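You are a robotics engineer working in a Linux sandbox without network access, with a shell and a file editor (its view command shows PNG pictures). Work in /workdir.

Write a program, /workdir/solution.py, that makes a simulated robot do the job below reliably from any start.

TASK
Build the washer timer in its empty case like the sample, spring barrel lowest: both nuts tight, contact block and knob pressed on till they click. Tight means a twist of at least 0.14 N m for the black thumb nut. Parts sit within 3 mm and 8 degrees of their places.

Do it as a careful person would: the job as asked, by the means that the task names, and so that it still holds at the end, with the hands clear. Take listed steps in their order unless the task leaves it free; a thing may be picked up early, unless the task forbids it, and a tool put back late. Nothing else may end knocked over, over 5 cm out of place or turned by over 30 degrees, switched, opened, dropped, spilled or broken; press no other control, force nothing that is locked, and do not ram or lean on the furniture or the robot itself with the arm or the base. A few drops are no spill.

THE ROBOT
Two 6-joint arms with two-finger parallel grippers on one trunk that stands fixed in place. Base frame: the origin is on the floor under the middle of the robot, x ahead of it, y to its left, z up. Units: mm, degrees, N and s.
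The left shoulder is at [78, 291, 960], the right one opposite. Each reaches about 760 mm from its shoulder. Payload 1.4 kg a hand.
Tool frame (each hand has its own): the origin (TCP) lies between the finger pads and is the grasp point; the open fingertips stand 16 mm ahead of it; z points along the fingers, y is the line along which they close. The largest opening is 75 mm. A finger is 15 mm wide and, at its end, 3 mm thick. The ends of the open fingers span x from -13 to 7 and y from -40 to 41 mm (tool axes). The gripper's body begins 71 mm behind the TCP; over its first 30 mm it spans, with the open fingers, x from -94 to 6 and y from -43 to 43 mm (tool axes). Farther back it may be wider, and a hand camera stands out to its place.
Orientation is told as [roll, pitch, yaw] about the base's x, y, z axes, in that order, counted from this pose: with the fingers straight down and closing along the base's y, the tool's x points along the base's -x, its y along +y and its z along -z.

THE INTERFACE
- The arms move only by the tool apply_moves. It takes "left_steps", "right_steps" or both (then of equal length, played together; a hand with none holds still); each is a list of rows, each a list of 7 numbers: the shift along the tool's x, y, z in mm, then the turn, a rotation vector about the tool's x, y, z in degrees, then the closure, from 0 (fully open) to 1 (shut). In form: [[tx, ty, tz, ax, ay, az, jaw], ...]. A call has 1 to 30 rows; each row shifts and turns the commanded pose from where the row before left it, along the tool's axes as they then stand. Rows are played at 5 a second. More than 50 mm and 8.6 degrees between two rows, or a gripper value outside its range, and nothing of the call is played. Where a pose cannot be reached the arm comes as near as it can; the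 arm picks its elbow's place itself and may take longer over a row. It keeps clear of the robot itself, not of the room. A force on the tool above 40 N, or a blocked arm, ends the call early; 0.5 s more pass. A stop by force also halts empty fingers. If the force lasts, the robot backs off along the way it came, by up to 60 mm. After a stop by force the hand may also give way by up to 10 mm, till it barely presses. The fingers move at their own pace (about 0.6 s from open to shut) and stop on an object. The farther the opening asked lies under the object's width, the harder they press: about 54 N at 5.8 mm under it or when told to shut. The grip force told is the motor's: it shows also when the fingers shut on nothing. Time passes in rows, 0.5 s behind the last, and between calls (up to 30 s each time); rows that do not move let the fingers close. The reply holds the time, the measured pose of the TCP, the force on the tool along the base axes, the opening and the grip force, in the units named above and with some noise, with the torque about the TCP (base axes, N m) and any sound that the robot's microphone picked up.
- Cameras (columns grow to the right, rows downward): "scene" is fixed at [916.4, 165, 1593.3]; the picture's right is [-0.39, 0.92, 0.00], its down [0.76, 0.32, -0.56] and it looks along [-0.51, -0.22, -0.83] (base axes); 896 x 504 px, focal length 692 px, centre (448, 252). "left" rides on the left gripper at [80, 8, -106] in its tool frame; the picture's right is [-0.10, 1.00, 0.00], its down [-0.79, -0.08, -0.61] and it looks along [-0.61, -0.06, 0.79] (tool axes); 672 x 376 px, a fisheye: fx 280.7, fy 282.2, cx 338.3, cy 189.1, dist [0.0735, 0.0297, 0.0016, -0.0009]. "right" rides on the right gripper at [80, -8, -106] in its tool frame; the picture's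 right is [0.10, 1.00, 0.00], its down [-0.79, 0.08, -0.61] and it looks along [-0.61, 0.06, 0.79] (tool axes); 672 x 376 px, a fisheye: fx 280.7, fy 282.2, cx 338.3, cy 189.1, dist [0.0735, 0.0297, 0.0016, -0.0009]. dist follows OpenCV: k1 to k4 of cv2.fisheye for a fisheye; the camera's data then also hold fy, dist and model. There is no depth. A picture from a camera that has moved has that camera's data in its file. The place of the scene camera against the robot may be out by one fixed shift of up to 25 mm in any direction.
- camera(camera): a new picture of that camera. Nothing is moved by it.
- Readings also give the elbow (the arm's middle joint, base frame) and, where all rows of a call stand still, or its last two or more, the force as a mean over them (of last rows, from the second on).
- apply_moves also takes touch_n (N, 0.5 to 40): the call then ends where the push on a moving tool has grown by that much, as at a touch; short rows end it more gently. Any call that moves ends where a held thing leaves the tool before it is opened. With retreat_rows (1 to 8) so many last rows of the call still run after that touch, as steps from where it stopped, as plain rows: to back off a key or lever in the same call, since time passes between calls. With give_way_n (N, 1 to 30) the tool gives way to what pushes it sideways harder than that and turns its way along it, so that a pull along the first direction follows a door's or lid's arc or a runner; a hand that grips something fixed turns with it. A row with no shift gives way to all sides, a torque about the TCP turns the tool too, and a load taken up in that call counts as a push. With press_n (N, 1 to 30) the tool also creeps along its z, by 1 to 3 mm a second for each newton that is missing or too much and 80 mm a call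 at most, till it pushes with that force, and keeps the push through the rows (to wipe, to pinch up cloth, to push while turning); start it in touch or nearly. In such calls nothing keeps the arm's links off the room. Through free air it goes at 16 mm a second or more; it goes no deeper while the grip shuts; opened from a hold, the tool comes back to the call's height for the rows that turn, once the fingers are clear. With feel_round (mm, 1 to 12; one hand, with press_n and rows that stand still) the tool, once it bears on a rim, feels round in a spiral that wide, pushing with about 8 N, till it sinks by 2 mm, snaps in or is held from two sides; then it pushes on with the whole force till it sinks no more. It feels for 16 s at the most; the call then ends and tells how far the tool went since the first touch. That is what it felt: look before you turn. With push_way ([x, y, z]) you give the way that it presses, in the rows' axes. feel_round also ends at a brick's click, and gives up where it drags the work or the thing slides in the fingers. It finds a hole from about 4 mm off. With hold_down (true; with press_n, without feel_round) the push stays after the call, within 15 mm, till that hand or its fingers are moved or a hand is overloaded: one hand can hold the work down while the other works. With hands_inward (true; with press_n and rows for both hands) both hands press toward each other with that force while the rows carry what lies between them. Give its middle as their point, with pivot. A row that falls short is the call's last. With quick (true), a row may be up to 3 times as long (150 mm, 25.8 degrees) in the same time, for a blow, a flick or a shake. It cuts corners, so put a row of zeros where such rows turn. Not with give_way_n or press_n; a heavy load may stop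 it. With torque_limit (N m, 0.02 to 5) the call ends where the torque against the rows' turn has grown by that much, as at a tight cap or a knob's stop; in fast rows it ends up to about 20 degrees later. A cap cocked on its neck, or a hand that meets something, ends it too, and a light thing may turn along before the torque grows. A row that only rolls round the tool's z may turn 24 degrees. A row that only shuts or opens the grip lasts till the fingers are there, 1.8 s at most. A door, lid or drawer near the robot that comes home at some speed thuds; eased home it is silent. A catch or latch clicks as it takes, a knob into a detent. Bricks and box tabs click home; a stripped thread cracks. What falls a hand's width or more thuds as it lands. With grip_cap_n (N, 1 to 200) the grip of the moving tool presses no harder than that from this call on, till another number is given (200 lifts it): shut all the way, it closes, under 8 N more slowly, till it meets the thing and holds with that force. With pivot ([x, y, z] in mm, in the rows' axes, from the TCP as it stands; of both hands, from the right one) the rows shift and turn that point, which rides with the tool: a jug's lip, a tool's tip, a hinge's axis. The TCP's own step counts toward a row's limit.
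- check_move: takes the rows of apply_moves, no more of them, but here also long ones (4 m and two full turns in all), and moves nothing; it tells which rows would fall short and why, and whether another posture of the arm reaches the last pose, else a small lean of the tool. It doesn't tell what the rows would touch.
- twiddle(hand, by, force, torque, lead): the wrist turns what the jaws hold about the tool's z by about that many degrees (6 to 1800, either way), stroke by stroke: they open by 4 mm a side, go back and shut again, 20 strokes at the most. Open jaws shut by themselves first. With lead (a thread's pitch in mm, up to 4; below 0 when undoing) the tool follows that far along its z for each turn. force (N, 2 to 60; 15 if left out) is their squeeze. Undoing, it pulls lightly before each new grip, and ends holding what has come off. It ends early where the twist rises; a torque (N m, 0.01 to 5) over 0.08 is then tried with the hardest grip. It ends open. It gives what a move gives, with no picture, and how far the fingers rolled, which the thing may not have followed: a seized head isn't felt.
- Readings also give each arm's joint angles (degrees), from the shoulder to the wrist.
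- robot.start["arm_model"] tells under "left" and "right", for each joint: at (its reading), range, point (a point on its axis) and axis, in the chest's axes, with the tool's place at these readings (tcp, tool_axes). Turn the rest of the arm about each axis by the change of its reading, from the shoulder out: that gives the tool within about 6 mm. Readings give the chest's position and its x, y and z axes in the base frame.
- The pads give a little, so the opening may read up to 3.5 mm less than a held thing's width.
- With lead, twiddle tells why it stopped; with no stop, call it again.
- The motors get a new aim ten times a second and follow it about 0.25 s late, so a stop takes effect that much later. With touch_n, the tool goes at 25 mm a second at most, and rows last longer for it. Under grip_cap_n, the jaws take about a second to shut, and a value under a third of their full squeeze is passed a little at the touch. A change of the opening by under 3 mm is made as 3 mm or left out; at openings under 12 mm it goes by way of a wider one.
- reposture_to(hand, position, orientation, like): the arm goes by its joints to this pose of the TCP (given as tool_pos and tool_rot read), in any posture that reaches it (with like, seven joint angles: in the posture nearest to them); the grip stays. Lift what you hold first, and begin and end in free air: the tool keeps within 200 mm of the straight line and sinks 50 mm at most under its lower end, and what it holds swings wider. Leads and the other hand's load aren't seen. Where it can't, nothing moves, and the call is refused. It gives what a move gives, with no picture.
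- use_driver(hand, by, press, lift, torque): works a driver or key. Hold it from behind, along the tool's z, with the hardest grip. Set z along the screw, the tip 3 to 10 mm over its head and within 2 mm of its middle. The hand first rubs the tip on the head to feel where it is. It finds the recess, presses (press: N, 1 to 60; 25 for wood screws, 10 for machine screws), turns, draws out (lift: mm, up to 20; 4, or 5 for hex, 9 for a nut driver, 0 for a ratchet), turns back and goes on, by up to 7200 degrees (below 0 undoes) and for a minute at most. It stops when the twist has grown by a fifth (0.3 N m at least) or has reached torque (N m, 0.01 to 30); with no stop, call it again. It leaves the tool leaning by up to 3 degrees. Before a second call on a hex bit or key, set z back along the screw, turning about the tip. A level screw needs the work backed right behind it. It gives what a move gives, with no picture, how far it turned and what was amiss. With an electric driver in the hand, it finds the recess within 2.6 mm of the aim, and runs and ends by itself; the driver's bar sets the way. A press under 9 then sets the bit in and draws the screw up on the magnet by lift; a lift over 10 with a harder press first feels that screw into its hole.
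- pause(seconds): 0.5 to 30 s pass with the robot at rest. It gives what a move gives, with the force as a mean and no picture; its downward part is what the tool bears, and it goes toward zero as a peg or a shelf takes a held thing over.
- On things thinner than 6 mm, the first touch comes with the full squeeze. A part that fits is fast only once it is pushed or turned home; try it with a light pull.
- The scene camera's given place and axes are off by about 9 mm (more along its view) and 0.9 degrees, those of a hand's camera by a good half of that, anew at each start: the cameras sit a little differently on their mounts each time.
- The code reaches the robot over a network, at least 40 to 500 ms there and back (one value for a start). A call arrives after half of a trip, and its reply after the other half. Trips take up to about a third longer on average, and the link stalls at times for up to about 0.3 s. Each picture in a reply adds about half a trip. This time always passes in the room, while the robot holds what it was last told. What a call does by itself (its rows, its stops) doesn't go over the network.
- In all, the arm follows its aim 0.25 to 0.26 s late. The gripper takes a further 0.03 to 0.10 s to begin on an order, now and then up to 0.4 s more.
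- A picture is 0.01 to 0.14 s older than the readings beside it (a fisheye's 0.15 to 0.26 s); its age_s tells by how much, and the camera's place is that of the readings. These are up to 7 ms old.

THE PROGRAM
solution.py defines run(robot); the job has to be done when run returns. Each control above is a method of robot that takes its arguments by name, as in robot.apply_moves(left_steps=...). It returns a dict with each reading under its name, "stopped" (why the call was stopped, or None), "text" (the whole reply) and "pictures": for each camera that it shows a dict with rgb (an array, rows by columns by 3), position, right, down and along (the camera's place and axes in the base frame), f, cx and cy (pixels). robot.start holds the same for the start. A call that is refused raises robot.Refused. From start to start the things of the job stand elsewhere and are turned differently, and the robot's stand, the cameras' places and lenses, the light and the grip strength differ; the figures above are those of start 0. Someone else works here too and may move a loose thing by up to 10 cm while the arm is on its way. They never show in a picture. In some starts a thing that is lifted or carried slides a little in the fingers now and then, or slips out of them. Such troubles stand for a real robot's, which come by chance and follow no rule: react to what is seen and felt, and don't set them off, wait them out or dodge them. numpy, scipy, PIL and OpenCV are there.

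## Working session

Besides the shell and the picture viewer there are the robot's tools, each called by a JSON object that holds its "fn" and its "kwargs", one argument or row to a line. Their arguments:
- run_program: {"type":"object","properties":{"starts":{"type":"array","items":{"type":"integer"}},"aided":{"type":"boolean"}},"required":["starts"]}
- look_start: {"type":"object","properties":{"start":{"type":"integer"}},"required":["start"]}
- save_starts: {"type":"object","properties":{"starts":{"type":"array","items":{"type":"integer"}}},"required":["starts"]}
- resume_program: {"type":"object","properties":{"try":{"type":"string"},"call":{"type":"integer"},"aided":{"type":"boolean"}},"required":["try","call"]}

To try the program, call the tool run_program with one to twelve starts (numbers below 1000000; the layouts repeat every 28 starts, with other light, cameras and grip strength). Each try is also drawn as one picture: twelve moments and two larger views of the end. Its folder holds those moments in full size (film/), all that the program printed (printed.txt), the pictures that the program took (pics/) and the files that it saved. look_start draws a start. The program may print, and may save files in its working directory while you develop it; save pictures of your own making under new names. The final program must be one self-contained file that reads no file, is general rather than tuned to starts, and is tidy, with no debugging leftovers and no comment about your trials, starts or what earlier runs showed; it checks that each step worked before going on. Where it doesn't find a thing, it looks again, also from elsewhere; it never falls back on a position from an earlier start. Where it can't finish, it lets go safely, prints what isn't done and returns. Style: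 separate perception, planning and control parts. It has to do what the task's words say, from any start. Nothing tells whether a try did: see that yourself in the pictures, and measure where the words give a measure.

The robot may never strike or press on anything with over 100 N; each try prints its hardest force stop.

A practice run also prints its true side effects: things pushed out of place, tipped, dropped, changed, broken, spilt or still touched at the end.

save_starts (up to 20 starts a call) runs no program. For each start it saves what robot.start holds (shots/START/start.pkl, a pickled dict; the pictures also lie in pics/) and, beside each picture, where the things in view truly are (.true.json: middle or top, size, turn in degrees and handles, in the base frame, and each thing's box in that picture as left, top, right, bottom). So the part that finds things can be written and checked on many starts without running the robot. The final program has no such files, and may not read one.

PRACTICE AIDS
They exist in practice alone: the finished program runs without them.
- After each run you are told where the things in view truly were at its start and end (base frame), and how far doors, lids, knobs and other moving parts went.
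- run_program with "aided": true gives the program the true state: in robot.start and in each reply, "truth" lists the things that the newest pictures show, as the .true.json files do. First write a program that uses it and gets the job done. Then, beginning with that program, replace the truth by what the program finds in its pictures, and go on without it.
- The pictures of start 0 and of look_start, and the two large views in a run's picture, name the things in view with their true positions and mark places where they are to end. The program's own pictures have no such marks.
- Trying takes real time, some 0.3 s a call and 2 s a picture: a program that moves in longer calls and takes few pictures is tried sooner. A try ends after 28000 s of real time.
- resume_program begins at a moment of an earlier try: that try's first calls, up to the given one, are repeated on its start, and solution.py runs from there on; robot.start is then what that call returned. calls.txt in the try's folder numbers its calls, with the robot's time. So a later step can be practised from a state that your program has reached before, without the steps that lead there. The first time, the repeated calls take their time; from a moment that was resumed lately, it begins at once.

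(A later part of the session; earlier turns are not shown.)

```bash
cd /workdir && cat src/10_geometry.py src/15_things.py
```

```text
"""Builds the washer timer in its empty case.

Lengths are in mm, angles in degrees. Poses are 4x4 matrices in the case frame: its origin lies on
the mat under the middle of the empty case, x points away from the contact block's side, y from the
sample to the empty case, z up.
"""
import re
from dataclasses import dataclass, field

import cv2
import numpy as np
from scipy.spatial.transform import Rotation


# ======================================================================================
# Geometry
# ======================================================================================

UP = np.array([0.0, 0.0, 1.0])


def turn(vector):
    """Rotation matrices of rotation vectors."""
    vector = np.asarray(vector, float)
    flat = Rotation.from_rotvec(np.radians(vector.reshape(-1, 3))).as_matrix()
    return flat.reshape(vector.shape[:-1] + (3, 3))


def rotvec(axes):
    """Rotation vectors of rotation matrices."""
    flat = Rotation.from_matrix(axes.reshape(-1, 3, 3)).as_rotvec(degrees=True)
    return flat.reshape(axes.shape[:-1])


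def frame(axes=np.eye(3), origin=(0, 0, 0)):
    origin = np.asarray(origin, float)
    pose = np.zeros(np.broadcast_shapes(axes.shape[:-2], origin.shape[:-1]) + (4, 4))
    pose[..., :3, :3] = axes
    pose[..., :3, 3] = origin
    pose[..., 3, 3] = 1
    return pose


def inverse(pose):
    back = np.swapaxes(pose[..., :3, :3], -1, -2)
    return frame(back, -(back @ pose[..., :3, 3:])[..., 0])


def moved(pose, points):
    points = np.asarray(points, float)
    if pose.ndim == 2:
        return points @ pose[:3, :3].T + pose[:3, 3]
    return points @ np.swapaxes(pose[..., :3, :3], -1, -2) + pose[..., None, :3, 3]


def nudge(step):
    """The pose of a shift and a rotation vector."""
    step = np.asarray(step, float)
    return frame(turn(step[..., 3:]), step[..., :3])


def step_of(pose):
    """The shift and the rotation vector of a pose."""
    return np.concatenate([pose[..., :3, 3], rotvec(pose[..., :3, :3])], -1)


def shifted(pose, shift):
    return frame(pose[..., :3, :3], pose[..., :3, 3] + shift)


def raised(pose, height):
    return shifted(pose, UP * height)


def about_z(angle):
    return turn(np.asarray(angle, float)[..., None] * UP)


def upright(origin, yaw=0.0):
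    return frame(about_z(yaw), origin)


def yaw_of(pose):
    return np.degrees(np.arctan2(pose[..., 1, 0], pose[..., 0, 0]))


def lean_of(pose):
    return np.degrees(np.arccos(np.clip(pose[..., 2, 2], -1, 1)))


def wrapped(angle):
    return (angle + 180) % 360 - 180


def length(vectors):
    return np.linalg.norm(vectors, axis=-1)


def unit(vectors):
    return vectors / np.maximum(length(vectors), 1e-9)[..., None]


def between(start, end, share):
    """Poses on the straight way from start to end."""
    share = np.asarray(share, float)[..., None]
    axes = turn(share * rotvec(end[:3, :3] @ start[:3, :3].T)) @ start[:3, :3]
    return frame(axes, start[:3, 3] + share * (end[:3, 3] - start[:3, 3]))


FINGERS_DOWN = np.diag([-1.0, 1.0, -1.0])


def tool_axes(tilt, heading):
    """Fingers that close level and lean by tilt towards the heading; the camera is behind them."""
    return about_z(heading) @ turn(np.asarray(tilt, float)[..., None] * (0, -1, 0)) @ FINGERS_DOWN


def level_axes(tool):
    """The level way in which a tool's camera looks, the way across it, and up."""
    across = unit(tool[:3, 1] * (1, 1, 0))
    return np.array([np.cross(across, UP), across, UP]).T


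class Solid:
    """A rigid thing made of boxes (x0, x1, y0, y1, z0, z1, stuff) and of cylinders along z
    (x, y, radius, z0, z1, stuff)."""

    def __init__(self, boxes=(), cylinders=(), spacing=3.0):
        self.boxes = np.array([b[:6] for b in boxes], float).reshape(-1, 3, 2)
        self.cylinders = np.array([c[:5] for c in cylinders], float).reshape(-1, 5)
        self.stuff = np.array([STUFFS.index(p[-1]) for p in (*boxes, *cylinders)])
        self._lay_edges(spacing)
        self.middle = (self.points.min(0) + self.points.max(0)) / 2
        self.radius = length(self.points - self.middle).max() + 1

    def _lay_edges(self, spacing):
        def spread(count):
            count = max(2, int(count))
            return (np.arange(count) + 0.5) / count

        points, tangents, flanks = [], [], []
        for box in self.boxes:
            for axis in range(3):
                span = box[axis, 1] - box[axis, 0]
                along = box[axis, 0] + span * spread(span / spacing / (1 if span < 200 else 3))
                first, second = (a for a in range(3) if a != axis)
                for a in box[first]:
                    for b in box[second]:
                        edge = np.zeros((len(along), 3))
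                        edge[:, axis], edge[:, first], edge[:, second] = along, a, b
                        points.append(edge)
                        tangents.append(np.tile(np.eye(3)[axis], (len(along), 1)))
        for x, y, radius, low, high in self.cylinders:
            angle = 2 * np.pi * spread(max(12, 2 * np.pi * radius / spacing))
            cos, sin = np.cos(angle), np.sin(angle)
            for z in (low, high):
                points.append(np.c_[x + radius * cos, y + radius * sin, z + 0 * cos])
                tangents.append(np.c_[-sin, cos, 0 * cos])
            for share in spread(1.5 * (high - low) / spacing):
                flanks += [(x, y, radius, low + share * (high - low), side) for side in (-1, 1)]
        self.points, self.tangents = np.vstack(points), np.vstack(tangents)
        self.flanks = np.array(flanks).reshape(-1, 5)

    def hulls(self):
        """The corner points of each box and cylinder."""
        ring = np.exp(1j * np.linspace(0, 2 * np.pi, 16, endpoint=False))
        hulls = [np.stack(np.meshgrid(*box), -1).reshape(-1, 3) for box in self.boxes]
        for x, y, radius, *ends in self.cylinders:
            hulls.append(np.array([(x + p.real, y + p.imag, z) for p in radius * ring for z in ends]))
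        return hulls

    def edges(self, eye):
        """Points and tangents of all edges, with the cylinders' outlines as seen from the eye."""
        x, y, radius, z, side = self.flanks.T
        away = np.hypot(eye[0] - x, eye[1] - y)
        angle = np.arctan2(eye[1] - y, eye[0] - x) + side * np.arccos(np.minimum(radius / away, 1))
        outline = np.c_[x + radius * np.cos(angle), y + radius * np.sin(angle), z]
        return np.vstack([self.points, outline]), np.vstack([self.tangents, np.tile(UP, (len(x), 1))])

    def cast(self, eye, rays):
        """For each ray: the range of its first hit, the stuff there and the axis of the face."""
        reach = np.full(len(rays), np.inf)
        stuff = np.zeros(len(rays), int)
        face = np.full(len(rays), 2)
        slope = 1 / np.where(np.abs(rays) < 1e-9, 1e-9, rays)
        for box, kind in zip(self.boxes, self.stuff):
            a, b = (box[:, 0] - eye) * slope, (box[:, 1] - eye) * slope
            enter = np.minimum(a, b)
            near = enter.max(1)
            hit = (near < np.maximum(a, b).min(1)) & (near > 0) & (near < reach)
            reach[hit], stuff[hit], face[hit] = near[hit], kind, enter[hit].argmax(1)
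        flat = np.maximum(rays[:, 0] ** 2 + rays[:, 1] ** 2, 1e-12)
        for (x, y, radius, low, high), kind in zip(self.cylinders, self.stuff[len(self.boxes):]):
            off = eye[:2] - (x, y)
            mid = -(rays[:, :2] @ off) / flat
            square = mid * mid - (off @ off - radius * radius) / flat
            k = np.flatnonzero(square > 0)
            half = np.sqrt(square[k])
            a, b = (low - eye[2]) * slope[k, 2], (high - eye[2]) * slope[k, 2]
            cap = np.minimum(a, b)
            near = np.maximum(mid[k] - half, cap)
            hit = (near < np.minimum(mid[k] + half, np.maximum(a, b))) & (near > 0) & (near < reach[k])
            k = k[hit]
            reach[k], stuff[k], face[k] = near[hit], kind, np.where(near[hit] == cap[hit], 2, 0)
        return reach, stuff, face


def cast(bodies, eye, rays):
    """For each ray: the range of its first hit on (solid, pose) pairs, the stuff there, and if it faces up."""
    reach = np.full(len(rays), np.inf)
    stuff = np.zeros(len(rays), int)
    top = np.ones(len(rays), bool)
    for solid, pose in bodies:
        to_middle = moved(pose, solid.middle) - eye
        k = np.flatnonzero(to_middle @ to_middle - (rays @ to_middle) ** 2 < solid.radius ** 2)
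        if len(k):
            found = solid.cast(moved(inverse(pose), eye), rays[k] @ pose[:3, :3])
            nearer = found[0] < reach[k]
            k = k[nearer]
            reach[k], stuff[k], face = (column[nearer] for column in found)
            top[k] = np.abs(pose[2, face]) > 0.7
    return reach, stuff, top


# ======================================================================================
# What the things and the hand look like
# ======================================================================================

COLOURS = {
    "unknown": (np.nan,) * 3, "steel": (np.nan,) * 3, "wood": (.68, .52, .35), "tray": (.30, .30, .31),
    "mat": (.40, .50, .40), "white": (.85, .85, .83), "yellow": (.80, .62, .12), "blue": (.20, .32, .62),
    "brass": (.85, .62, .18), "red": (.70, .22, .20), "black": (.17, .17, .17), "cream": (.80, .78, .68),
    "brown": (.58, .36, .27), "grey": (.58, .58, .58), "clear": (.60, .63, .62), "bore": (.04, .04, .04),
}
STUFFS = list(COLOURS)
PALETTE = np.array(list(COLOURS.values()))

FLOOR = 15.0
POST_TOP = 52.7
PLATE_TOP = 56.7
STUD_TOP = 66.0
SHAFT_TOP = 67.7
POSTS = ((0.0, -60.0), (0.0, 60.0))
SHAFT = (0.0, 22.0)
POCKET = (-35.0, 22.0)
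PINS = {"white": (8.07, -36.5, 16.9), "yellow": (-5.47, -17.5, 21.9), "blue": (15.3, -3.0, 26.9)}
PIN_LENGTH = 15.6


def walls(x, y, half_x, half_y, thick, low, high):
    return [(x - half_x, x - half_x + thick, y - half_y, y + half_y, low, high, "tray"),
            (x + half_x - thick, x + half_x, y - half_y, y + half_y, low, high, "tray"),
            (x - half_x, x + half_x, y - half_y, y - half_y + thick, low, high, "tray"),
            (x - half_x, x + half_x, y + half_y - thick, y + half_y, low, high, "tray")]


def housing(x, y):
    boxes = [(x - 55.5, x + 55.5, y - 79.1, y + 79.1, 0, 12, "wood"),
             (x - 47.85, x + 47.85, y - 68.9, y + 68.9, 12, FLOOR, "tray")]
    return boxes + walls(x, y, 47.85, 68.9, 2.6, 12, 19.6)


def case_solid():
    cylinders = [(*SHAFT, 3, FLOOR, SHAFT_TOP, "steel")]
    cylinders += [(x, y, 3.1, 12, 12.8, "steel") for x in (-50, 50) for y in (-74, 74)]
    for x, y in POSTS:
        cylinders += [(x, y, 5, FLOOR, POST_TOP, "tray"), (x, y, 2, POST_TOP, STUD_TOP, "steel")]
    for x, y, seat in PINS.values():
        cylinders += [(x, y, 3.9, FLOOR, seat, "tray"), (x, y, 1.2, seat, seat + PIN_LENGTH, "steel")]
    return Solid(housing(0, 0) + walls(*POCKET, 9, 17, 2.7, FLOOR, 20.8), cylinders)


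HERE = np.eye(4)
CASE = case_solid()
SAMPLE_AT = (8.0, -197.6)
MAT_EDGES = np.array([(-166.7, 75.5), (-295.2, 289.7)])
TABLE = -3.0
BENCH = Solid([(*MAT_EDGES.ravel(), TABLE, 0, "mat")] + housing(*SAMPLE_AT))
SIGN = Solid([(54, 64, -238, -158, 64, 95, "unknown"), (56, 66, -202, -194, 0, 95, "unknown")])
PLATE_AT = (-106.1, -194.7, 10.0)
TRESTLE = Solid([(-24, 24, y - 3.5, y + 3.5, -10, 0, "wood") for y in (-40, 40)])
TRUNK = Solid([(-60, 180, -445, 445, 800, 850, "unknown")])     # in the robot's base frame; it may overhang the mat


def ground_at(points):
    """The height of the mat or the table under points."""
    inside = (points[..., :2] > MAT_EDGES[:, 0]) & (points[..., :2] < MAT_EDGES[:, 1])
    return np.where(inside.all(-1), 0, TABLE)


# The rim of a finger's pad (x, z), from its tip backwards, and the finger's thickness along z.
PAD_RIM = np.array([(4.2, 15.6), (3.1, 15.2), (-0.1, 15), (-2.9, 14.4), (-7, 11), (-9.25, 9.5), (-12.3, 5.3),
                    (-16.1, 1.1), (-19.45, -2.9), (-22.8, -7), (-26.6, -10.6), (-30.5, -14.2)])
FINGER_BACK = 6.5
FINGER_THICKNESS = np.array([(13.6, 3.2), (9.8, 3.84), (5.3, 4.6), (0.6, 5.3), (-3, 6.1), (-6.8, 6.8),
                             (-10.8, 7.4), (-17.8, 9.9), (-24, 12.6), (-30.4, 14.9), (-35.2, 17.5),
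                             (-53, 24.6)])
FINGERTIP = np.array([4.5, 0, 15.7])    # the lowest point of a leaning finger
CAMERA_AT = np.array([80.0, 0, -106])
FULL_OPENING = 75.0


def finger_lines(opening, side):
    """The far rim of a finger's pad and the near outer edge of the finger, in the tool frame."""
    rim = np.c_[PAD_RIM[:, 0], np.full(len(PAD_RIM), side * opening / 2), PAD_RIM[:, 1]]
    z, thickness = FINGER_THICKNESS.T
    return rim, np.c_[np.full(len(z), FINGER_BACK), side * (opening / 2 + thickness), z]


def shut_hand():
    """Points over the fingers and, with some room to spare, over the gripper, its camera and the wrist.

    A fourth column tells to which side a point moves as the fingers open.
    """
    points = []
    for z in (15.7, 14.4, *np.arange(12, -30, -3), *np.arange(-32, -72, -6)):
        front = np.interp(-z, [*-PAD_RIM[:, 1], 72], [*PAD_RIM[:, 0], -85])
        back = FINGER_BACK if z < 14 else FINGERTIP[0] + FINGERTIP[2] - z
        thickness = np.interp(-z, -FINGER_THICKNESS[:, 0], FINGER_THICKNESS[:, 1])
        for x in np.linspace(front, back, int(min(2 + (back - front) / 4, 9))):
            points += [(x, side * out, z, side) for side in (-1, 1) for out in (0, thickness)]
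    points += [(x, y, -68, 0) for x in np.linspace(-98, 10, 9) for y in np.linspace(-48, 48, 7)]
    ball = unit(np.array([(x, y, z) for x in (0, 1, 2) for y in (-2, -1, 0, 1, 2) for z in (-2, -1, 1, 2)]))
    for centre, radius in ((CAMERA_AT, 24), ((20, 0, -130), 35), ((-44, 0, -190), 55)):
        points += [(*point, 0) for point in centre + radius * ball]
    return np.array(points)


SHUT_HAND = shut_hand()


def hand_points(opening):
    return SHUT_HAND[:, :3] + np.asarray(opening)[..., None, None] * SHUT_HAND[:, 3:] * (0, 0.5, 0)


# ======================================================================================
# The parts and the ways to hold them
# ======================================================================================

@dataclass(eq=False)
class Part:
    """A part of the timer. Its frame lies in the middle of its underside as it is built in."""
    name: str
    solid: Solid
    seat: np.ndarray        # its pose when built in
    entry: float            # how far over its seat it meets its pin, stud, shaft or pocket
    grips: np.ndarray       # tool poses in its frame
    widths: np.ndarray      # between the fingers, for each grip
    kind: str = "round"     # or "block" or "plate"
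    fastening: str = ""     # "click" or "thread"
    hub: bool = False       # it is held by a hub over a wider disc
    teeth: float = 0.0      # their depth
    ripple: float = 0.0     # how far lobes, ribs or blurred teeth stand off the round rim
    pose: np.ndarray = None
    mounted: bool = False   # it sits on its pin, stud or shaft or in its pocket
    done: bool = False

    def __post_init__(self):
        self.widths = np.broadcast_to(self.widths, len(self.grips))
        self.corners = np.vstack(self.solid.hulls())
        self.round = self.kind == "round"


def stack(bore, *discs):
    """A round solid from the radius of its bore and (radius, top, stuff) of its discs, the lowest first."""
    lows = [0] + [top for _, top, _ in discs]
    cylinders = [(0, 0, radius, low, top, stuff) for (radius, top, stuff), low in zip(discs, lows)]
    if bore:
        cylinders.append((0, 0, bore, lows[-1] - 0.1, lows[-1] + 0.02, "bore"))
    return Solid(cylinders=cylinders, spacing=1.5)


TILTS = np.arange(-40.0, 51, 5)
ALL_ROUND = upright(np.zeros(3), np.arange(0.0, 360, 10))
LYING = frame(turn((0, 90, 0)), (-15, 0, 6))        # the contact block with its strips up
LEANING = frame(turn((0, 12, 0)), (0, 0, 1.3))      # the same, about to tip onto its foot


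def pinches(tip, tilts=TILTS):
    """Tool poses whose pads shut on the z axis with the fingertips at that height."""
    axes = tool_axes(tilts, 0.0)
    lower = np.maximum(((FINGERTIP[::2] - PAD_RIM[:6]) @ axes[:, 2, ::2].T).max(0), 0)
    return frame(axes, np.c_[0.11 * tilts - 4.4, 0 * tilts, tip + lower] - axes @ FINGERTIP)


def round_part(name, solid, place, peg_top, width, tip, **more):
    return Part(name, solid, upright(place), peg_top - place[2], pinches(tip), width, **more)


def gear(colour, radius):
    solid = stack(1.75, (radius, 4.1, colour), (6.33, 14.1, colour))
    pin = PINS[colour]
    return round_part(f"{colour} gear", solid, pin, pin[2] + PIN_LENGTH, 13, 5.5, hub=True, teeth=2.2, ripple=0.3)


def contact_block():
    boxes = [(-5.95, 5.95, -13.9, 13.9, 0, 29.2, "brown")]
    for y in (-8, 0, 8):
        boxes += [(-6.3, -5.8, y - 2.16, y + 2.16, 11.8, 29.8, "brass"),
                  (-6.3, 6.3, y - 2.16, y + 2.16, 29.1, 29.8, "brass")]
    axes = np.concatenate([tool_axes(np.arange(-135.0, 136, 5), heading) for heading in (0.0, 180.0)])
    by_sides = frame(axes, (-1.5, 0, 20) - axes @ (0.5, 0, 9.5))
    by_ends = np.concatenate([inverse(LYING) @ upright((0, 0, 0), heading) @ pinches(3) for heading in (-90, 90)])
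    widths = [28] * len(by_sides) + [30] * len(by_ends)
    return Part("contact block", Solid(boxes, spacing=1.5), upright((*POCKET, FLOOR)), 5.8,
                np.concatenate([by_sides, by_ends]), widths, "block", "click")


def top_plate():
    holes = [(x, y, radius, 3.9, 4.02, "bore") for (x, y), radius in zip((*POSTS, SHAFT), (3.05, 3.05, 3.5))]
    solid = Solid([(-20, 20, -71, 71, 0, 4, "clear")], holes, spacing=1.5)
    grips = [upright((0, y, 0), heading + skew) @ pinches(-2.5) for heading in (-90, 90)
             for y, skew in ((-20, 0), (0, 0), (20, 0), (60, 0), (60, -15), (60, 15))]
    return Part("top plate", solid, upright((0, 0, POST_TOP)), SHAFT_TOP - POST_TOP, np.concatenate(grips), 40, "plate")


def timer_parts():
    """All parts in the order of building."""
    barrel = stack(4.15, (18.8, 10.7, "grey"), (6.85, 16.7, "grey"))
    brass = stack(3.75, (22.95, 3.9, "brass"), (7.5, 9.8, "brass"))
    cam = stack(3.75, (12, 7.8, "red"))
    nut = stack(3.25, (9.85, 12, "black"))
    knob = stack(0, (15.75, 16.7, "cream"), (13.9, 18.7, "cream"))
    return [round_part("spring barrel", barrel, (*SHAFT, FLOOR), SHAFT_TOP, 14, 11, hub=True),
            gear("white", 14.05), gear("yellow", 17.05), gear("blue", 19),
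            round_part("brass gear", brass, (*SHAFT, 31.8), SHAFT_TOP, 15, 4.1, hub=True, teeth=2.2, ripple=0.2),
            round_part("switch cam", cam, (*SHAFT, 41.7), SHAFT_TOP, 25, 1.5, ripple=0.8),
            contact_block(), top_plate(),
            *(round_part("thumb nut", nut, (*post, PLATE_TOP), STUD_TOP, 20, 3, fastening="thread") for post in POSTS),
            round_part("knob", knob, (*SHAFT, PLATE_TOP + 2.1), SHAFT_TOP, 32, 8, fastening="click")]


SAMPLE_PARTS = [(part.solid, shifted(part.seat, (*SAMPLE_AT, 0))) for part in timer_parts()]
FURNITURE = [(SIGN, HERE), (TRESTLE, upright(PLATE_AT)), *SAMPLE_PARTS]
HOUSINGS = [(CASE, HERE), (BENCH, HERE)]
```

```bash
cd /workdir && cat src/20_tracking.py
```

```text
# ======================================================================================
# Perception: pictures and the fitting of models to their edges
# ======================================================================================

class Picture:
    """A camera picture with its lens."""

    def __init__(self, data):
        self.image = data["rgb"].astype(np.float32) / 255
        self.linear = self.image ** 2.2
        self.focal = np.array([data["f"], data.get("fy", data["f"])])
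        self.centre = np.array([data["cx"], data["cy"]]) - 0.5
        self.fisheye = data["dist"] if data.get("model") == "fisheye" else None
        axes = Rotation.from_matrix(np.array([data["right"], data["down"], data["along"]]).T)
        self.told = frame(axes.as_matrix(), data["position"])
        self.hidden = np.zeros(self.image.shape[:2], np.uint8)
        self.pose = None        # in the case frame
        self.fit = None         # of that pose, if the picture shows the case

    def _bend(self, angle):
        return angle * np.polyval([*self.fisheye[::-1], 1], angle * angle)

    def project(self, points):
        """Pixels of points in the camera's frame."""
        if self.fisheye is None:
            return points[..., :2] / np.maximum(points[..., 2:], 1e-3) * self.focal + self.centre
        off_axis = np.maximum(length(points[..., :2]), 1e-9)
        bent = self._bend(np.minimum(np.arctan2(off_axis, points[..., 2]), 1.5))
        return points[..., :2] * (bent / off_axis)[..., None] * self.focal + self.centre

    def pixels(self, points):
        """Pixels of points in the case frame."""
        return self.project(moved(inverse(self.pose), points))

    def rays(self, pixels):
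        flat = (pixels - self.centre) / self.focal
        if self.fisheye is None:
            return unit(np.concatenate([flat, np.ones_like(flat[..., :1])], -1))
        angles = np.linspace(0, 1.5, 1501)
        angle = np.interp(length(flat), self._bend(angles), angles)[..., None]
        return np.concatenate([unit(flat) * np.sin(angle), np.cos(angle)], -1)

    def shows(self, pixels, border=4):
        """Which pixels lie in the picture and are not hidden by the hand."""
        rows, columns = self.hidden.shape
        u, v = np.round(pixels[..., 0]).astype(int), np.round(pixels[..., 1]).astype(int)
        inside = (u >= border) & (u < columns - border) & (v >= border) & (v < rows - border)
        return inside & (self.hidden[np.where(inside, v, 0), np.where(inside, u, 0)] == 0)

    def hide(self, points, margin=3):
        """Marks the outline of points in the camera's frame as hidden."""
        hull = cv2.convexHull(np.round(self.project(points)).astype(np.int32))
        cv2.fillConvexPoly(self.hidden, hull, 1)
        cv2.polylines(self.hidden, [hull], True, 1, 2 * margin)

    def hide_hand(self, mount, opening):
        """Marks the fingers and the gripper's body as hidden; mount is the camera in the tool frame."""
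        to_camera = inverse(mount)
        for side in (-1, 1):
            rim, edge = finger_lines(opening, side)
            root = [(-75, side * opening / 2, -62), (FINGER_BACK, side * (opening / 2 + 25), -58)]
            self.hide(moved(to_camera, np.vstack([rim, edge[:7]])))
            self.hide(moved(to_camera, np.vstack([rim[5:], edge[6:], root])))
        wide = max(50, opening / 2 + 26)
        body = [(x, y, z) for x in (-94, 9) for y in np.linspace(-wide, wide, 7) for z in (-53, -110)]
        self.hide(moved(to_camera, body))


def sample(image, pixels):
    pixels = pixels.astype(np.float32)
    return cv2.remap(image, pixels[..., 0], pixels[..., 1], cv2.INTER_CUBIC, borderMode=cv2.BORDER_REPLICATE)


@dataclass
class Outline:
    """Edge points that a picture should show."""
    points: np.ndarray      # in the frame of the tracked thing
    normals: np.ndarray     # in the picture
    contrast: np.ndarray    # change of colour along the normal; NaN where it is not known
    stuff: np.ndarray       # behind and ahead of the edge


def outline_of(picture, solids, pose, others=(), width=2.0, tops_only=False):
    """The visible, clean edges of solids that stand at pose among the other bodies."""
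    to_camera = inverse(picture.pose) @ pose
    eye = picture.pose[:3, 3]
    bodies = [(solid, pose) for solid in solids] + list(others)
    edges = [solid.edges(inverse(to_camera)[:3, 3]) for solid in solids]
    points, tangents = (np.vstack(column) for column in zip(*edges))
    seen = moved(to_camera, points)
    pixels = picture.project(seen)
    along = (picture.project(seen + 0.1 * tangents @ to_camera[:3, :3].T) - pixels) * 10
    k = np.flatnonzero(picture.shows(pixels) & (seen[:, 2] > 10) & (length(along) > 0.25))
    sight = moved(pose, points[k]) - eye
    k = k[cast(bodies, eye, unit(sight))[0] > length(sight) - 0.3]
    normals = unit(along[k])[:, ::-1] * (-1, 1)
    probes = pixels[k, None] + np.array([-width, -0.25, 0.25, width])[:, None] * normals[:, None]
    _, stuff, top = cast(bodies, eye, picture.rays(probes).reshape(-1, 3) @ picture.pose[:3, :3].T)
    stuff, top = stuff.reshape(-1, 4), top.reshape(-1, 4)
    look = 2 * stuff + top
    clean = (look[:, 1] != look[:, 2]) & (look[:, 0] == look[:, 1]) & (look[:, 2] == look[:, 3])
    if tops_only:
        clean &= (np.isin(stuff[:, 1:3], solids[0].stuff) & top[:, 1:3]).any(1)
    colour = PALETTE[stuff[:, 1:3]] * np.where(top[:, 1:3], 1, 0.5)[..., None]
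    return Outline(points[k][clean], normals[clean], (colour[:, 1] - colour[:, 0])[clean], stuff[clean, 1:3])


def find_edges(image, pixels, normals, contrast, reach):
    """Offset along the normal and strength of the likeliest edge near each pixel of a linear image."""
    offsets = np.arange(-reach - 2, reach + 2.01, 0.5)
    line = pixels[:, None] + offsets[:, None] * normals[:, None]
    across = (normals[:, ::-1] * (-1, 1))[:, None]
    profile = sum(sample(image, line + side * across) for side in (-1, 0, 1)) / 3
    slope = (profile[:, 4:] - profile[:, :-4]) * 0.45 / (np.abs(profile).mean((1, 2), keepdims=True) + 0.01) ** 0.55
    offsets = offsets[2:-2]
    known = np.isfinite(contrast[:, 0])
    expected = np.where(known[:, None], contrast, 1)
    expected = unit(expected - 0.7 * expected.mean(1, keepdims=True))
    strength = np.where(known[:, None], np.einsum("nkc,nc->nk", slope, expected), length(slope))
    inner = strength[:, 1:-1]
    peak = (inner >= strength[:, :-2]) & (inner > strength[:, 2:]) & (inner > 0)
    rank = np.where(peak, np.sqrt(np.abs(inner)) * np.exp(-0.5 * (offsets[1:-1] / reach) ** 2), 0)
    best, each = rank.argmax(1) + 1, np.arange(len(rank))
    before, at, after = (strength[each, best + k] for k in (-1, 0, 1))
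    fine = 0.25 * np.clip((before - after) / np.minimum(before - 2 * at + after, -1e-9), -1, 1)
    return offsets[best] + fine, np.where(rank.max(1) > 0, at, 0)


@dataclass
class Fit:
    """The result of fitting a model to a picture."""
    pose: np.ndarray
    information: np.ndarray = field(default_factory=lambda: np.zeros((6, 6)))
    support: float = 0.0    # share of the expected edge points that were found
    count: int = 0          # number of the expected edge points


EDGE_NOISE = 0.8    # px; neighbouring edge points share their errors


def fit_edges(image, lens, start, doubt, outline_at, reaches, clear=0.08, slack=0.0):
    """Moves a pose (thing to camera) until its outline lies on the image's edges.

    doubt is the covariance of the start as a step in the thing's own frame; outline_at gives the
    Outline for a pose; reaches are the search widths in pixels, round by round. clear is the strength
    of a clear edge; slack tells by how many pixels the true outline may differ from the model's.
    """
    prior = np.linalg.inv(doubt)
    total, fit = np.zeros(6), Fit(start)
    for reach in np.add(reaches, 1.5 * slack):
        pose = start @ nudge(total)
        outline = outline_at(pose)
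        if len(outline.points) < 8:
            return Fit(start)
        pixels = lens.project(moved(pose, outline.points))
        offset, strength = find_edges(image, pixels, outline.normals, outline.contrast, reach)
        probes = pose @ nudge(np.eye(6) * 1e-3)
        slopes = np.einsum("kni,ni->nk", lens.project(moved(probes, outline.points)) - pixels, outline.normals) * 1e3
        trust = np.clip(strength / clear, 0, 1) ** 2
        step = np.zeros(6)
        for scale in np.geomspace(reach, max(0.4, reach / 5, 1.5 * slack), 8):
            weight = trust / (1 + ((offset - slopes @ step) / scale) ** 2) ** 2 / max(EDGE_NOISE, scale / 2) ** 2
            information = slopes.T @ (slopes * weight[:, None])
            step = np.linalg.solve(information + prior, slopes.T @ (weight * offset) - prior @ total)
        total = step_of(nudge(total) @ nudge(step))
        support = np.mean(trust * (np.abs(offset - slopes @ step) < 0.7 + slack))
        fit = Fit(start @ nudge(total), information, support, len(offset))
    return fit


def fit_part(picture, part, pose, doubt, others=(), reaches=(6, 3, 2, 1.5)):
    """Fits the pose of a part to a picture whose own pose is known; its teeth are blurred away."""
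    def outline_at(to_camera):
        return outline_of(picture, [part.solid], picture.pose @ to_camera, others, tops_only=part.kind != "block")

    start = inverse(picture.pose) @ pose
    scale = picture.focal[0] / length(start[:3, 3])
    blur = 0.35 * part.teeth * scale
    image = cv2.GaussianBlur(picture.linear, (0, 0), blur) if blur > 0.5 else picture.linear
    fit = fit_edges(image, picture, start, doubt, outline_at, reaches, 0.08 / np.hypot(1, blur), part.ripple * scale)
    fit.pose = picture.pose @ fit.pose
    return fit


def adjoint(pose):
    """Turns a small step in the frame at pose into the same motion in the outer frame."""
    axes, (x, y, z) = pose[:3, :3], pose[:3, 3]
    lever = np.radians(np.array([[0, -z, y], [z, 0, -x], [-y, x, 0]]))
    return np.block([[axes, lever @ axes], [np.zeros((3, 3)), axes]])


def spread(shift, angle):
    """The covariance of a step from its standard deviations."""
    return np.diag(np.r_[np.broadcast_to(shift, 3), np.broadcast_to(angle, 3)].astype(float) ** 2)


def along_own_axes(pose, doubt):
    """The covariance of a step along the outer axes, told along the axes of a pose."""
    back = np.kron(np.eye(2), pose[:3, :3].T)
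    return back @ doubt @ back.T


def fit_camera(picture, doubt, others=(), reaches=(6, 3, 2, 1.5)):
    """Fits the pose of a picture to the case, the sample and the mat."""
    guess = picture.pose
    to_case = adjoint(guess)

    def outline_at(to_camera):
        picture.pose = inverse(to_camera)
        return outline_of(picture, (CASE, BENCH), np.eye(4), others)

    fit = fit_edges(picture.linear, picture, inverse(guess), to_case @ doubt @ to_case.T, outline_at, reaches)
    picture.pose = guess
    pose = inverse(fit.pose)
    to_case = adjoint(pose)
    return Fit(pose, to_case.T @ fit.information @ to_case, fit.support, fit.count)


def fit_mount(pictures, told_mount):
    """Where a hand's camera truly sits in the tool frame, from pictures with the fingers open."""
    lens, image = pictures[0], np.mean([p.linear for p in pictures], 0)
    points, tangents, outward = [], [], []
    for side in (-1, 1):
        for line, out in zip(finger_lines(FULL_OPENING, side), (-side, side)):
            for share in (0.17, 0.5, 0.83):
                points.append(line[:-1] + share * np.diff(line, axis=0))
                tangents.append(unit(np.diff(line, axis=0)))
                outward.append(np.tile((0, out, 0), (len(line) - 1, 1)))
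    points, tangents, outward = np.vstack(points), np.vstack(tangents), np.vstack(outward)

    def outline_at(pose):
        pixels = lens.project(moved(pose, points))
        normals = unit(lens.project(moved(pose, points + 0.1 * tangents)) - pixels)[:, ::-1] * (-1, 1)
        normals *= np.sign(np.sum(normals * (lens.project(moved(pose, points + outward)) - pixels), 1))[:, None]
        return Outline(points, normals, np.ones((len(points), 3)), None)

    start = inverse(told_mount)
    normals = outline_at(start).normals
    bright = cv2.GaussianBlur(np.log(image.max(2) + 0.02), (0, 0), 1.5)
    grid = np.arange(-15, 15.1, 1.5)
    starts = start @ frame(origin=np.stack(np.meshgrid(grid, grid, grid), -1).reshape(-1, 3))
    pixels = lens.project(moved(starts, points))
    rise = sample(bright, pixels + 2 * normals) - sample(bright, pixels - 2 * normals)
    start = starts[np.minimum(rise, 1).sum(1).argmax()]
    fit = fit_edges(image, lens, start, spread(5, 0.4), outline_at, (4, 3, 2, 1.5))
    fit.pose = inverse(fit.pose)
    return fit
```

```bash
cd /workdir && cat src/25_finding.py
```

```text
# ======================================================================================
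# Perception: finding the case and the loose parts
# ======================================================================================

BENCH_HEIGHT = 738.0


def hue(image):
    """Red over green and green over blue, as logarithms."""
    return -np.diff(np.log(image + 0.03), axis=-1)


def tint(image, middle, width):
    """How near each pixel comes to a hue."""
    return np.exp(-0.5 * np.sum(((hue(image) - middle) / width) ** 2, -1), dtype=np.float32) * (image.max(-1) > 0.12)


def woodiness(image):
    return tint(image, (0.3, 0.38), (0.13, 0.17))


def ground_grid(low, high, pitch, height=0.0):
    x, y = (np.arange(a, b, pitch) for a, b in zip(low, high))
    return np.stack(np.meshgrid(x, y, [height], indexing="ij"), -1)[:, :, 0]


def find_case(picture):
    """The robot's base in the case frame, roughly, from the wooden bases on the green mat."""
    picture.pose = picture.told
    grid = ground_grid((-100, -900), (1100, 900), 4, BENCH_HEIGHT + 10)
    pixels = picture.pixels(grid)
    looks = np.dstack([woodiness(picture.image), tint(picture.image, (-0.14, 0.2), (0.1, 0.15))])
    looks = sample(cv2.GaussianBlur(looks, (0, 0), 1), pixels) * picture.shows(pixels)[..., None]
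    window = ground_grid((-320, -320), (321, 321), 4, 100)
    _, stuff, _ = cast([(CASE, HERE), (BENCH, HERE)], 1e5 * UP, unit(window - 1e5 * UP).reshape(-1, 3))
    stuff = stuff.reshape(window.shape[:2])
    templates = [cv2.GaussianBlur(np.select([stuff == STUFFS.index(s) for s in ("wood", "mat", "tray")], weights,
                                            0).astype(np.float32), (0, 0), 1)
                 for weights in ((5, -0.3, -1), (0, 0.3, -0.5))]
    found = []
    for yaw in np.arange(0.0, 360, 3):
        spin = cv2.getRotationMatrix2D((80, 80), yaw, 1)
        score = sum(cv2.filter2D(looks[..., k], -1, cv2.warpAffine(template, spin, template.shape))
                    for k, template in enumerate(templates))
        found.append((score.max(), yaw, *grid.reshape(-1, 3)[score.argmax()]))
    _, yaw, x, y, _ = max(found)
    return inverse(upright((x, y, BENCH_HEIGHT), yaw))


def search_camera(picture, doubt, others=()):
    """Fits the pose of a picture within a wide doubt, beginning with the outlines of the wooden bases."""
    guess = picture.pose
    outline = outline_of(picture, (CASE, BENCH), HERE, width=0.5)
    wooden = outline.stuff == STUFFS.index("wood")
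    k = np.flatnonzero(wooden[:, 0] != wooden[:, 1])[::4]
    if len(k) < 10:
        return Fit(guess)
    inward = outline.normals[k] * np.where(wooden[k, 1:], 1, -1)
    wood, root = woodiness(picture.image), np.linalg.cholesky(doubt)
    random = np.random.default_rng(0)

    def ranked(middle, share, blur, count):
        soft = cv2.GaussianBlur(wood, (0, 0), blur)
        steps = np.vstack([middle, middle + share * random.normal(size=(count, 6)) @ root.T])
        pixels = picture.project(moved(inverse(guess @ nudge(steps)), outline.points[k]))
        rise = sample(soft, pixels + 2 * inward) - sample(soft, pixels - (2 + blur) * inward)
        return steps[np.argsort(-(rise * picture.shows(pixels)).sum(1))]

    fits = []
    for step in ranked(np.zeros(6), 1.3, 4, 8000)[:4]:
        for share, blur in ((0.4, 3), (0.2, 2), (0.1, 1.5)):
            step = ranked(step, share, blur, 1000)[0]
        picture.pose = guess @ nudge(step)
        fits.append(fit_camera(picture, doubt / 4, others, (6, 4, 3, 2, 1.5)))
    picture.pose = guess
    return max(fits, key=lambda fit: fit.support)


# The ranges of red over green, of green over blue and of the brightness of lit faces.
SHADES = {
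    "grey": [(-0.04, 0.1), (-0.05, 0.2), (0.3, 1)], "white": [(-0.03, 0.09), (0, 0.17), (0.6, 1)],
    "yellow": [(0, 0.25), (0.45, 1.4), (0.6, 1)], "blue": [(-0.6, -0.17), (-0.55, -0.22), (0.4, 1)],
    "brass": [(0, 0.33), (0.1, 1.3), (0.35, 1)], "red": [(0.5, 1.2), (0, 0.25), (0.55, 1)],
    "brown": [(0.26, 0.5), (0.15, 0.42), (0.3, 0.8)], "black": [(-0.02, 0.12), (-0.02, 0.2), (0.1, 0.5)],
    "cream": [(-0.02, 0.1), (0, 0.22), (0.65, 1)], "clear": [(-0.1, 0.15), (-0.1, 0.22), (0.3, 1)],
    "bore": [(-1, 1), (-1, 1), (0, 1)],
}


def shade_match(image, stuff):
    """How well the colour of each pixel goes with a stuff."""
    low, high = np.array(SHADES[stuff]).T
    shade = np.concatenate([hue(image), image.max(-1, keepdims=True)], -1)
    off = (shade - np.clip(shade, low, high)) / (0.04, 0.06, 0.07)
    return np.exp(-0.5 * np.sum(off ** 2, -1), dtype=np.float32)


def edge_field(image):
    """The direction of the edge at each pixel as a doubled angle, with a length near one at clear edges."""
    along_x, along_y = np.gradient(cv2.GaussianBlur(np.log(image + 0.15), (0, 0), 1), axis=(0, 1))
    doubled = np.sum((along_x + 1j * along_y) ** 2, -1)
    doubled /= np.abs(doubled) + 0.04 ** 2
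    return np.dstack([doubled.real, doubled.imag]).astype(np.float32)


def face_template(solid, stance):
    """The height of a solid's largest level face, and from above: its edge field and the stuffs on it."""
    half = int(solid.radius) + 4
    window = ground_grid((-half, -half), (half + 0.5, half + 0.5), 1.0)
    eye = moved(stance, solid.middle) * (1, 1, 0) + 1e5 * UP
    reach, stuff, _ = cast([(solid, stance)], eye, unit(window - 1e5 * UP).reshape(-1, 3))
    heights, stuff = (1e5 - reach).reshape(window.shape[:2]), stuff.reshape(window.shape[:2])
    height = np.median(heights[stuff > 0])
    stuff = np.where(heights > height + 1, solid.stuff[0], stuff)
    field = edge_field(np.where(stuff[..., None] > 0, PALETTE[stuff], 2.0))
    return height, field / np.sum(field ** 2), stuff


def bore_match(picture, solid, pose):
    """A factor that is the lower the less dark the holes of a solid look."""
    bores = solid.cylinders[solid.stuff[len(solid.boxes):] == STUFFS.index("bore")]
    if not len(bores):
        return 0.9
    x, y, radius, _, top = bores.T[..., None]
    cos, sin = ALL_ROUND[:, :2, 0].T

    def brightness(off):
        points = np.stack([x + off * cos, y + off * sin, top + 0 * cos], -1)
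        return sample(picture.image, picture.pixels(moved(pose, points))).mean(-1)

    darkest = brightness(radius * (np.arange(len(cos)) % 5) / 4).min(1)
    face = np.median(brightness(radius + 2.3), 1)
    return 0.5 + 0.5 * np.clip(3 * (1 - darkest / np.maximum(face, 0.01)), 0, 1).mean()


def sight_part(picture, part, stances, area, others, count=5):
    """The likeliest (score, pose) of a part within an area; it rests in one of the stances among the others."""
    height = face_template(part.solid, stances[0])[0]
    margin = int(part.solid.radius) + 4
    grid = ground_grid(area[0] - margin, area[1] + margin, 1.0, height)
    sight = grid[::2, ::2] - picture.pose[:3, 3]
    free = cast(others, picture.pose[:3, 3], unit(sight).reshape(-1, 3))[0].reshape(sight.shape[:2]) > length(sight) - 1
    pixels = picture.pixels(grid)
    shown = picture.shows(pixels, 2) & free.repeat(2, 0).repeat(2, 1)[:len(grid), :grid.shape[1]]
    image = np.clip(sample(picture.image, pixels), 0, 1)
    field = edge_field(image) * shown[..., None]
    matches = {stuff: shade_match(image, STUFFS[stuff]) * shown for stuff in set(part.solid.stuff)}
    best, stance_at = np.zeros(shown.shape), np.zeros(shown.shape, int)
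    for k, stance in enumerate(stances):
        _, edges, stuffs = face_template(part.solid, stance)
        outline = sum(cv2.filter2D(field[..., c], -1, edges[..., c]) for c in range(2))
        colour = sum(cv2.filter2D(match, -1, (stuffs == stuff) / np.sum(stuffs > 0))
                     for stuff, match in matches.items())
        score = np.maximum(outline, 0) * colour
        stance_at[score > best], best = k, np.maximum(best, score)
    best[:margin] = best[-margin:] = best[:, :margin] = best[:, -margin:] = 0
    found = []
    for _ in range(count):
        at = np.unravel_index(best.argmax(), best.shape)
        stance = stances[stance_at[at]]
        pose = shifted(stance, (grid[at] - moved(stance, part.solid.middle)) * (1, 1, 0))
        found.append((best[at] * bore_match(picture, part.solid, pose), pose))
        best[length(grid - grid[at]) < 12] = 0
    return sorted(found, key=lambda sighting: -sighting[0])


def share_seen(picture, part, pose, others):
    """How much of a part at a pose a picture would show."""
    points = moved(pose, part.corners)
    sight = points - picture.pose[:3, 3]
    free = cast(others, picture.pose[:3, 3], unit(sight))[0] > length(sight) - 8
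    return np.mean(free & picture.shows(picture.pixels(points)))


def clarity(picture, part, pose, others):
    """The weight of a picture as a witness for a part at a pose."""
    sight = picture.pose[:3, 3] - pose[:3, 3]
    return share_seen(picture, part, pose, others) ** 3 * (unit(sight)[2] * picture.focal[0] / length(sight)) ** 2


def sight_part_in_all(pictures, part, stances, area, others):
    """(score, pose) of a part's likeliest places, each rated by all pictures that show that place."""
    sightings = [sight_part(picture, part, stances, area, others) for picture in pictures]
    rated = []
    for own, found in enumerate(sightings):
        for _, pose in found:
            middle = moved(pose, part.solid.middle)
            votes = np.array([max(score * (length(moved(other, part.solid.middle) - middle) < 9) for score, other in seen)
                              for seen in sightings])
            weights = np.array([clarity(picture, part, pose, others) for picture in pictures])
            if (votes * weights).argmax() == own:
                rated.append((votes @ weights / (weights.sum() + 0.05), pose))
    return rated


WORKPLACE = np.array([(-200.0, -300.0), (130.0, 470.0)])
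IN_CASE = np.array([(-40.0, -60.0), (40.0, 60.0)])
LEAST_SCORE = 0.2


def around(point, reach):
    return np.array([point[:2] - reach, point[:2] + reach])


def turned(pose, yaws):
    """The pose, turned about the vertical through its origin."""
    return frame(about_z(yaws) @ pose[:3, :3], pose[:3, 3])


def hiding_places(part, anywhere):
    """The stances and areas in which a loose part is looked for."""
    if part.kind == "plate":
        on_trestle = turned(upright(PLATE_AT), np.r_[-6:7:3, 174:187:3]), around(np.array(PLATE_AT), 30)
        return [on_trestle] + [(turned(raised(HERE, z), np.r_[0:360:3]), WORKPLACE) for z in (0, 10) if anywhere]
    stances = [HERE[None]] if part.round else [ALL_ROUND @ LYING, ALL_ROUND][:1 + anywhere]
    return [(s, WORKPLACE) for s in stances] + [(raised(s, FLOOR), IN_CASE) for s in stances if anywhere]


class World:
    """What is known about the parts."""

    def __init__(self):
        self.parts = timer_parts()
        self.base = None        # the robot's
        self.false_leads = []

    def loose_bodies(self, without=None):
        """Everything but the housings and the mat."""
        parts = [(p.solid, p.pose) for p in self.parts if p is not without and p.pose is not None]
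        return [*FURNITURE, (TRUNK, self.base), *parts]

    def bodies(self, without=None):
        return HOUSINGS + self.loose_bodies(without)

    def bodies_before(self, part):
        """All but the part, as it will be when the parts before it are built in."""
        turn_of = self.parts.index(part)
        waiting = [(p.solid, p.pose) for p in self.parts[turn_of + 1:] if p.pose is not None]
        return HOUSINGS + FURNITURE + [(p.solid, p.seat) for p in self.parts[:turn_of]] + waiting

    def missing(self):
        return [part for part in self.parts if part.pose is None]

    @staticmethod
    def settled(part, pose):
        """The pose in which a part that is left at about this pose comes to rest."""
        stance = LYING if part.kind == "block" and lean_of(pose) > 45 else HERE
        pose = pose @ inverse(stance)
        ground = ground_at(pose[:3, 3]) if pose[2, 3] < 7 else pose[2, 3]
        return upright((*pose[:2, 3], ground), yaw_of(pose)) @ stance

    def survey(self, pictures):
        """Looks for all loose parts afresh; those that the pictures do not show keep their places."""
        before = {part: part.pose for part in self.parts if not part.mounted}
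        for part in before:
            part.pose = None
        self._assign(pictures, anywhere=False)
        for part in self.missing():
            part.pose = before[part]
        self._assign(pictures, anywhere=True)

    def _assign(self, pictures, anywhere):
        """Gives the parts whose place is not known the best sightings that no other part has a better claim to."""
        sightings = [(score, pose, part) for part in self.missing() for stances, area in hiding_places(part, anywhere)
                     for score, pose in sight_part_in_all(pictures, part, stances, area, self.bodies())]
        for score, pose, part in sorted(sightings, key=lambda sighting: -sighting[0]):
            middle = moved(pose, part.solid.middle)
            claimed = any(length(moved(other.pose, other.solid.middle) - middle) < 19
                          for other in self.parts if other.pose is not None)
            refuted = any(name == part.name and length(place - middle) < 12 for name, place in self.false_leads)
            unlikely = part.kind == "plate" and length(pose[:2, 3] - PLATE_AT[:2]) > 45
            if score > LEAST_SCORE * (1 + unlikely / 2) and part.pose is None and not claimed and not refuted:
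                part.pose = self.settled(part, pose)
                part.score = score  #DBG
```

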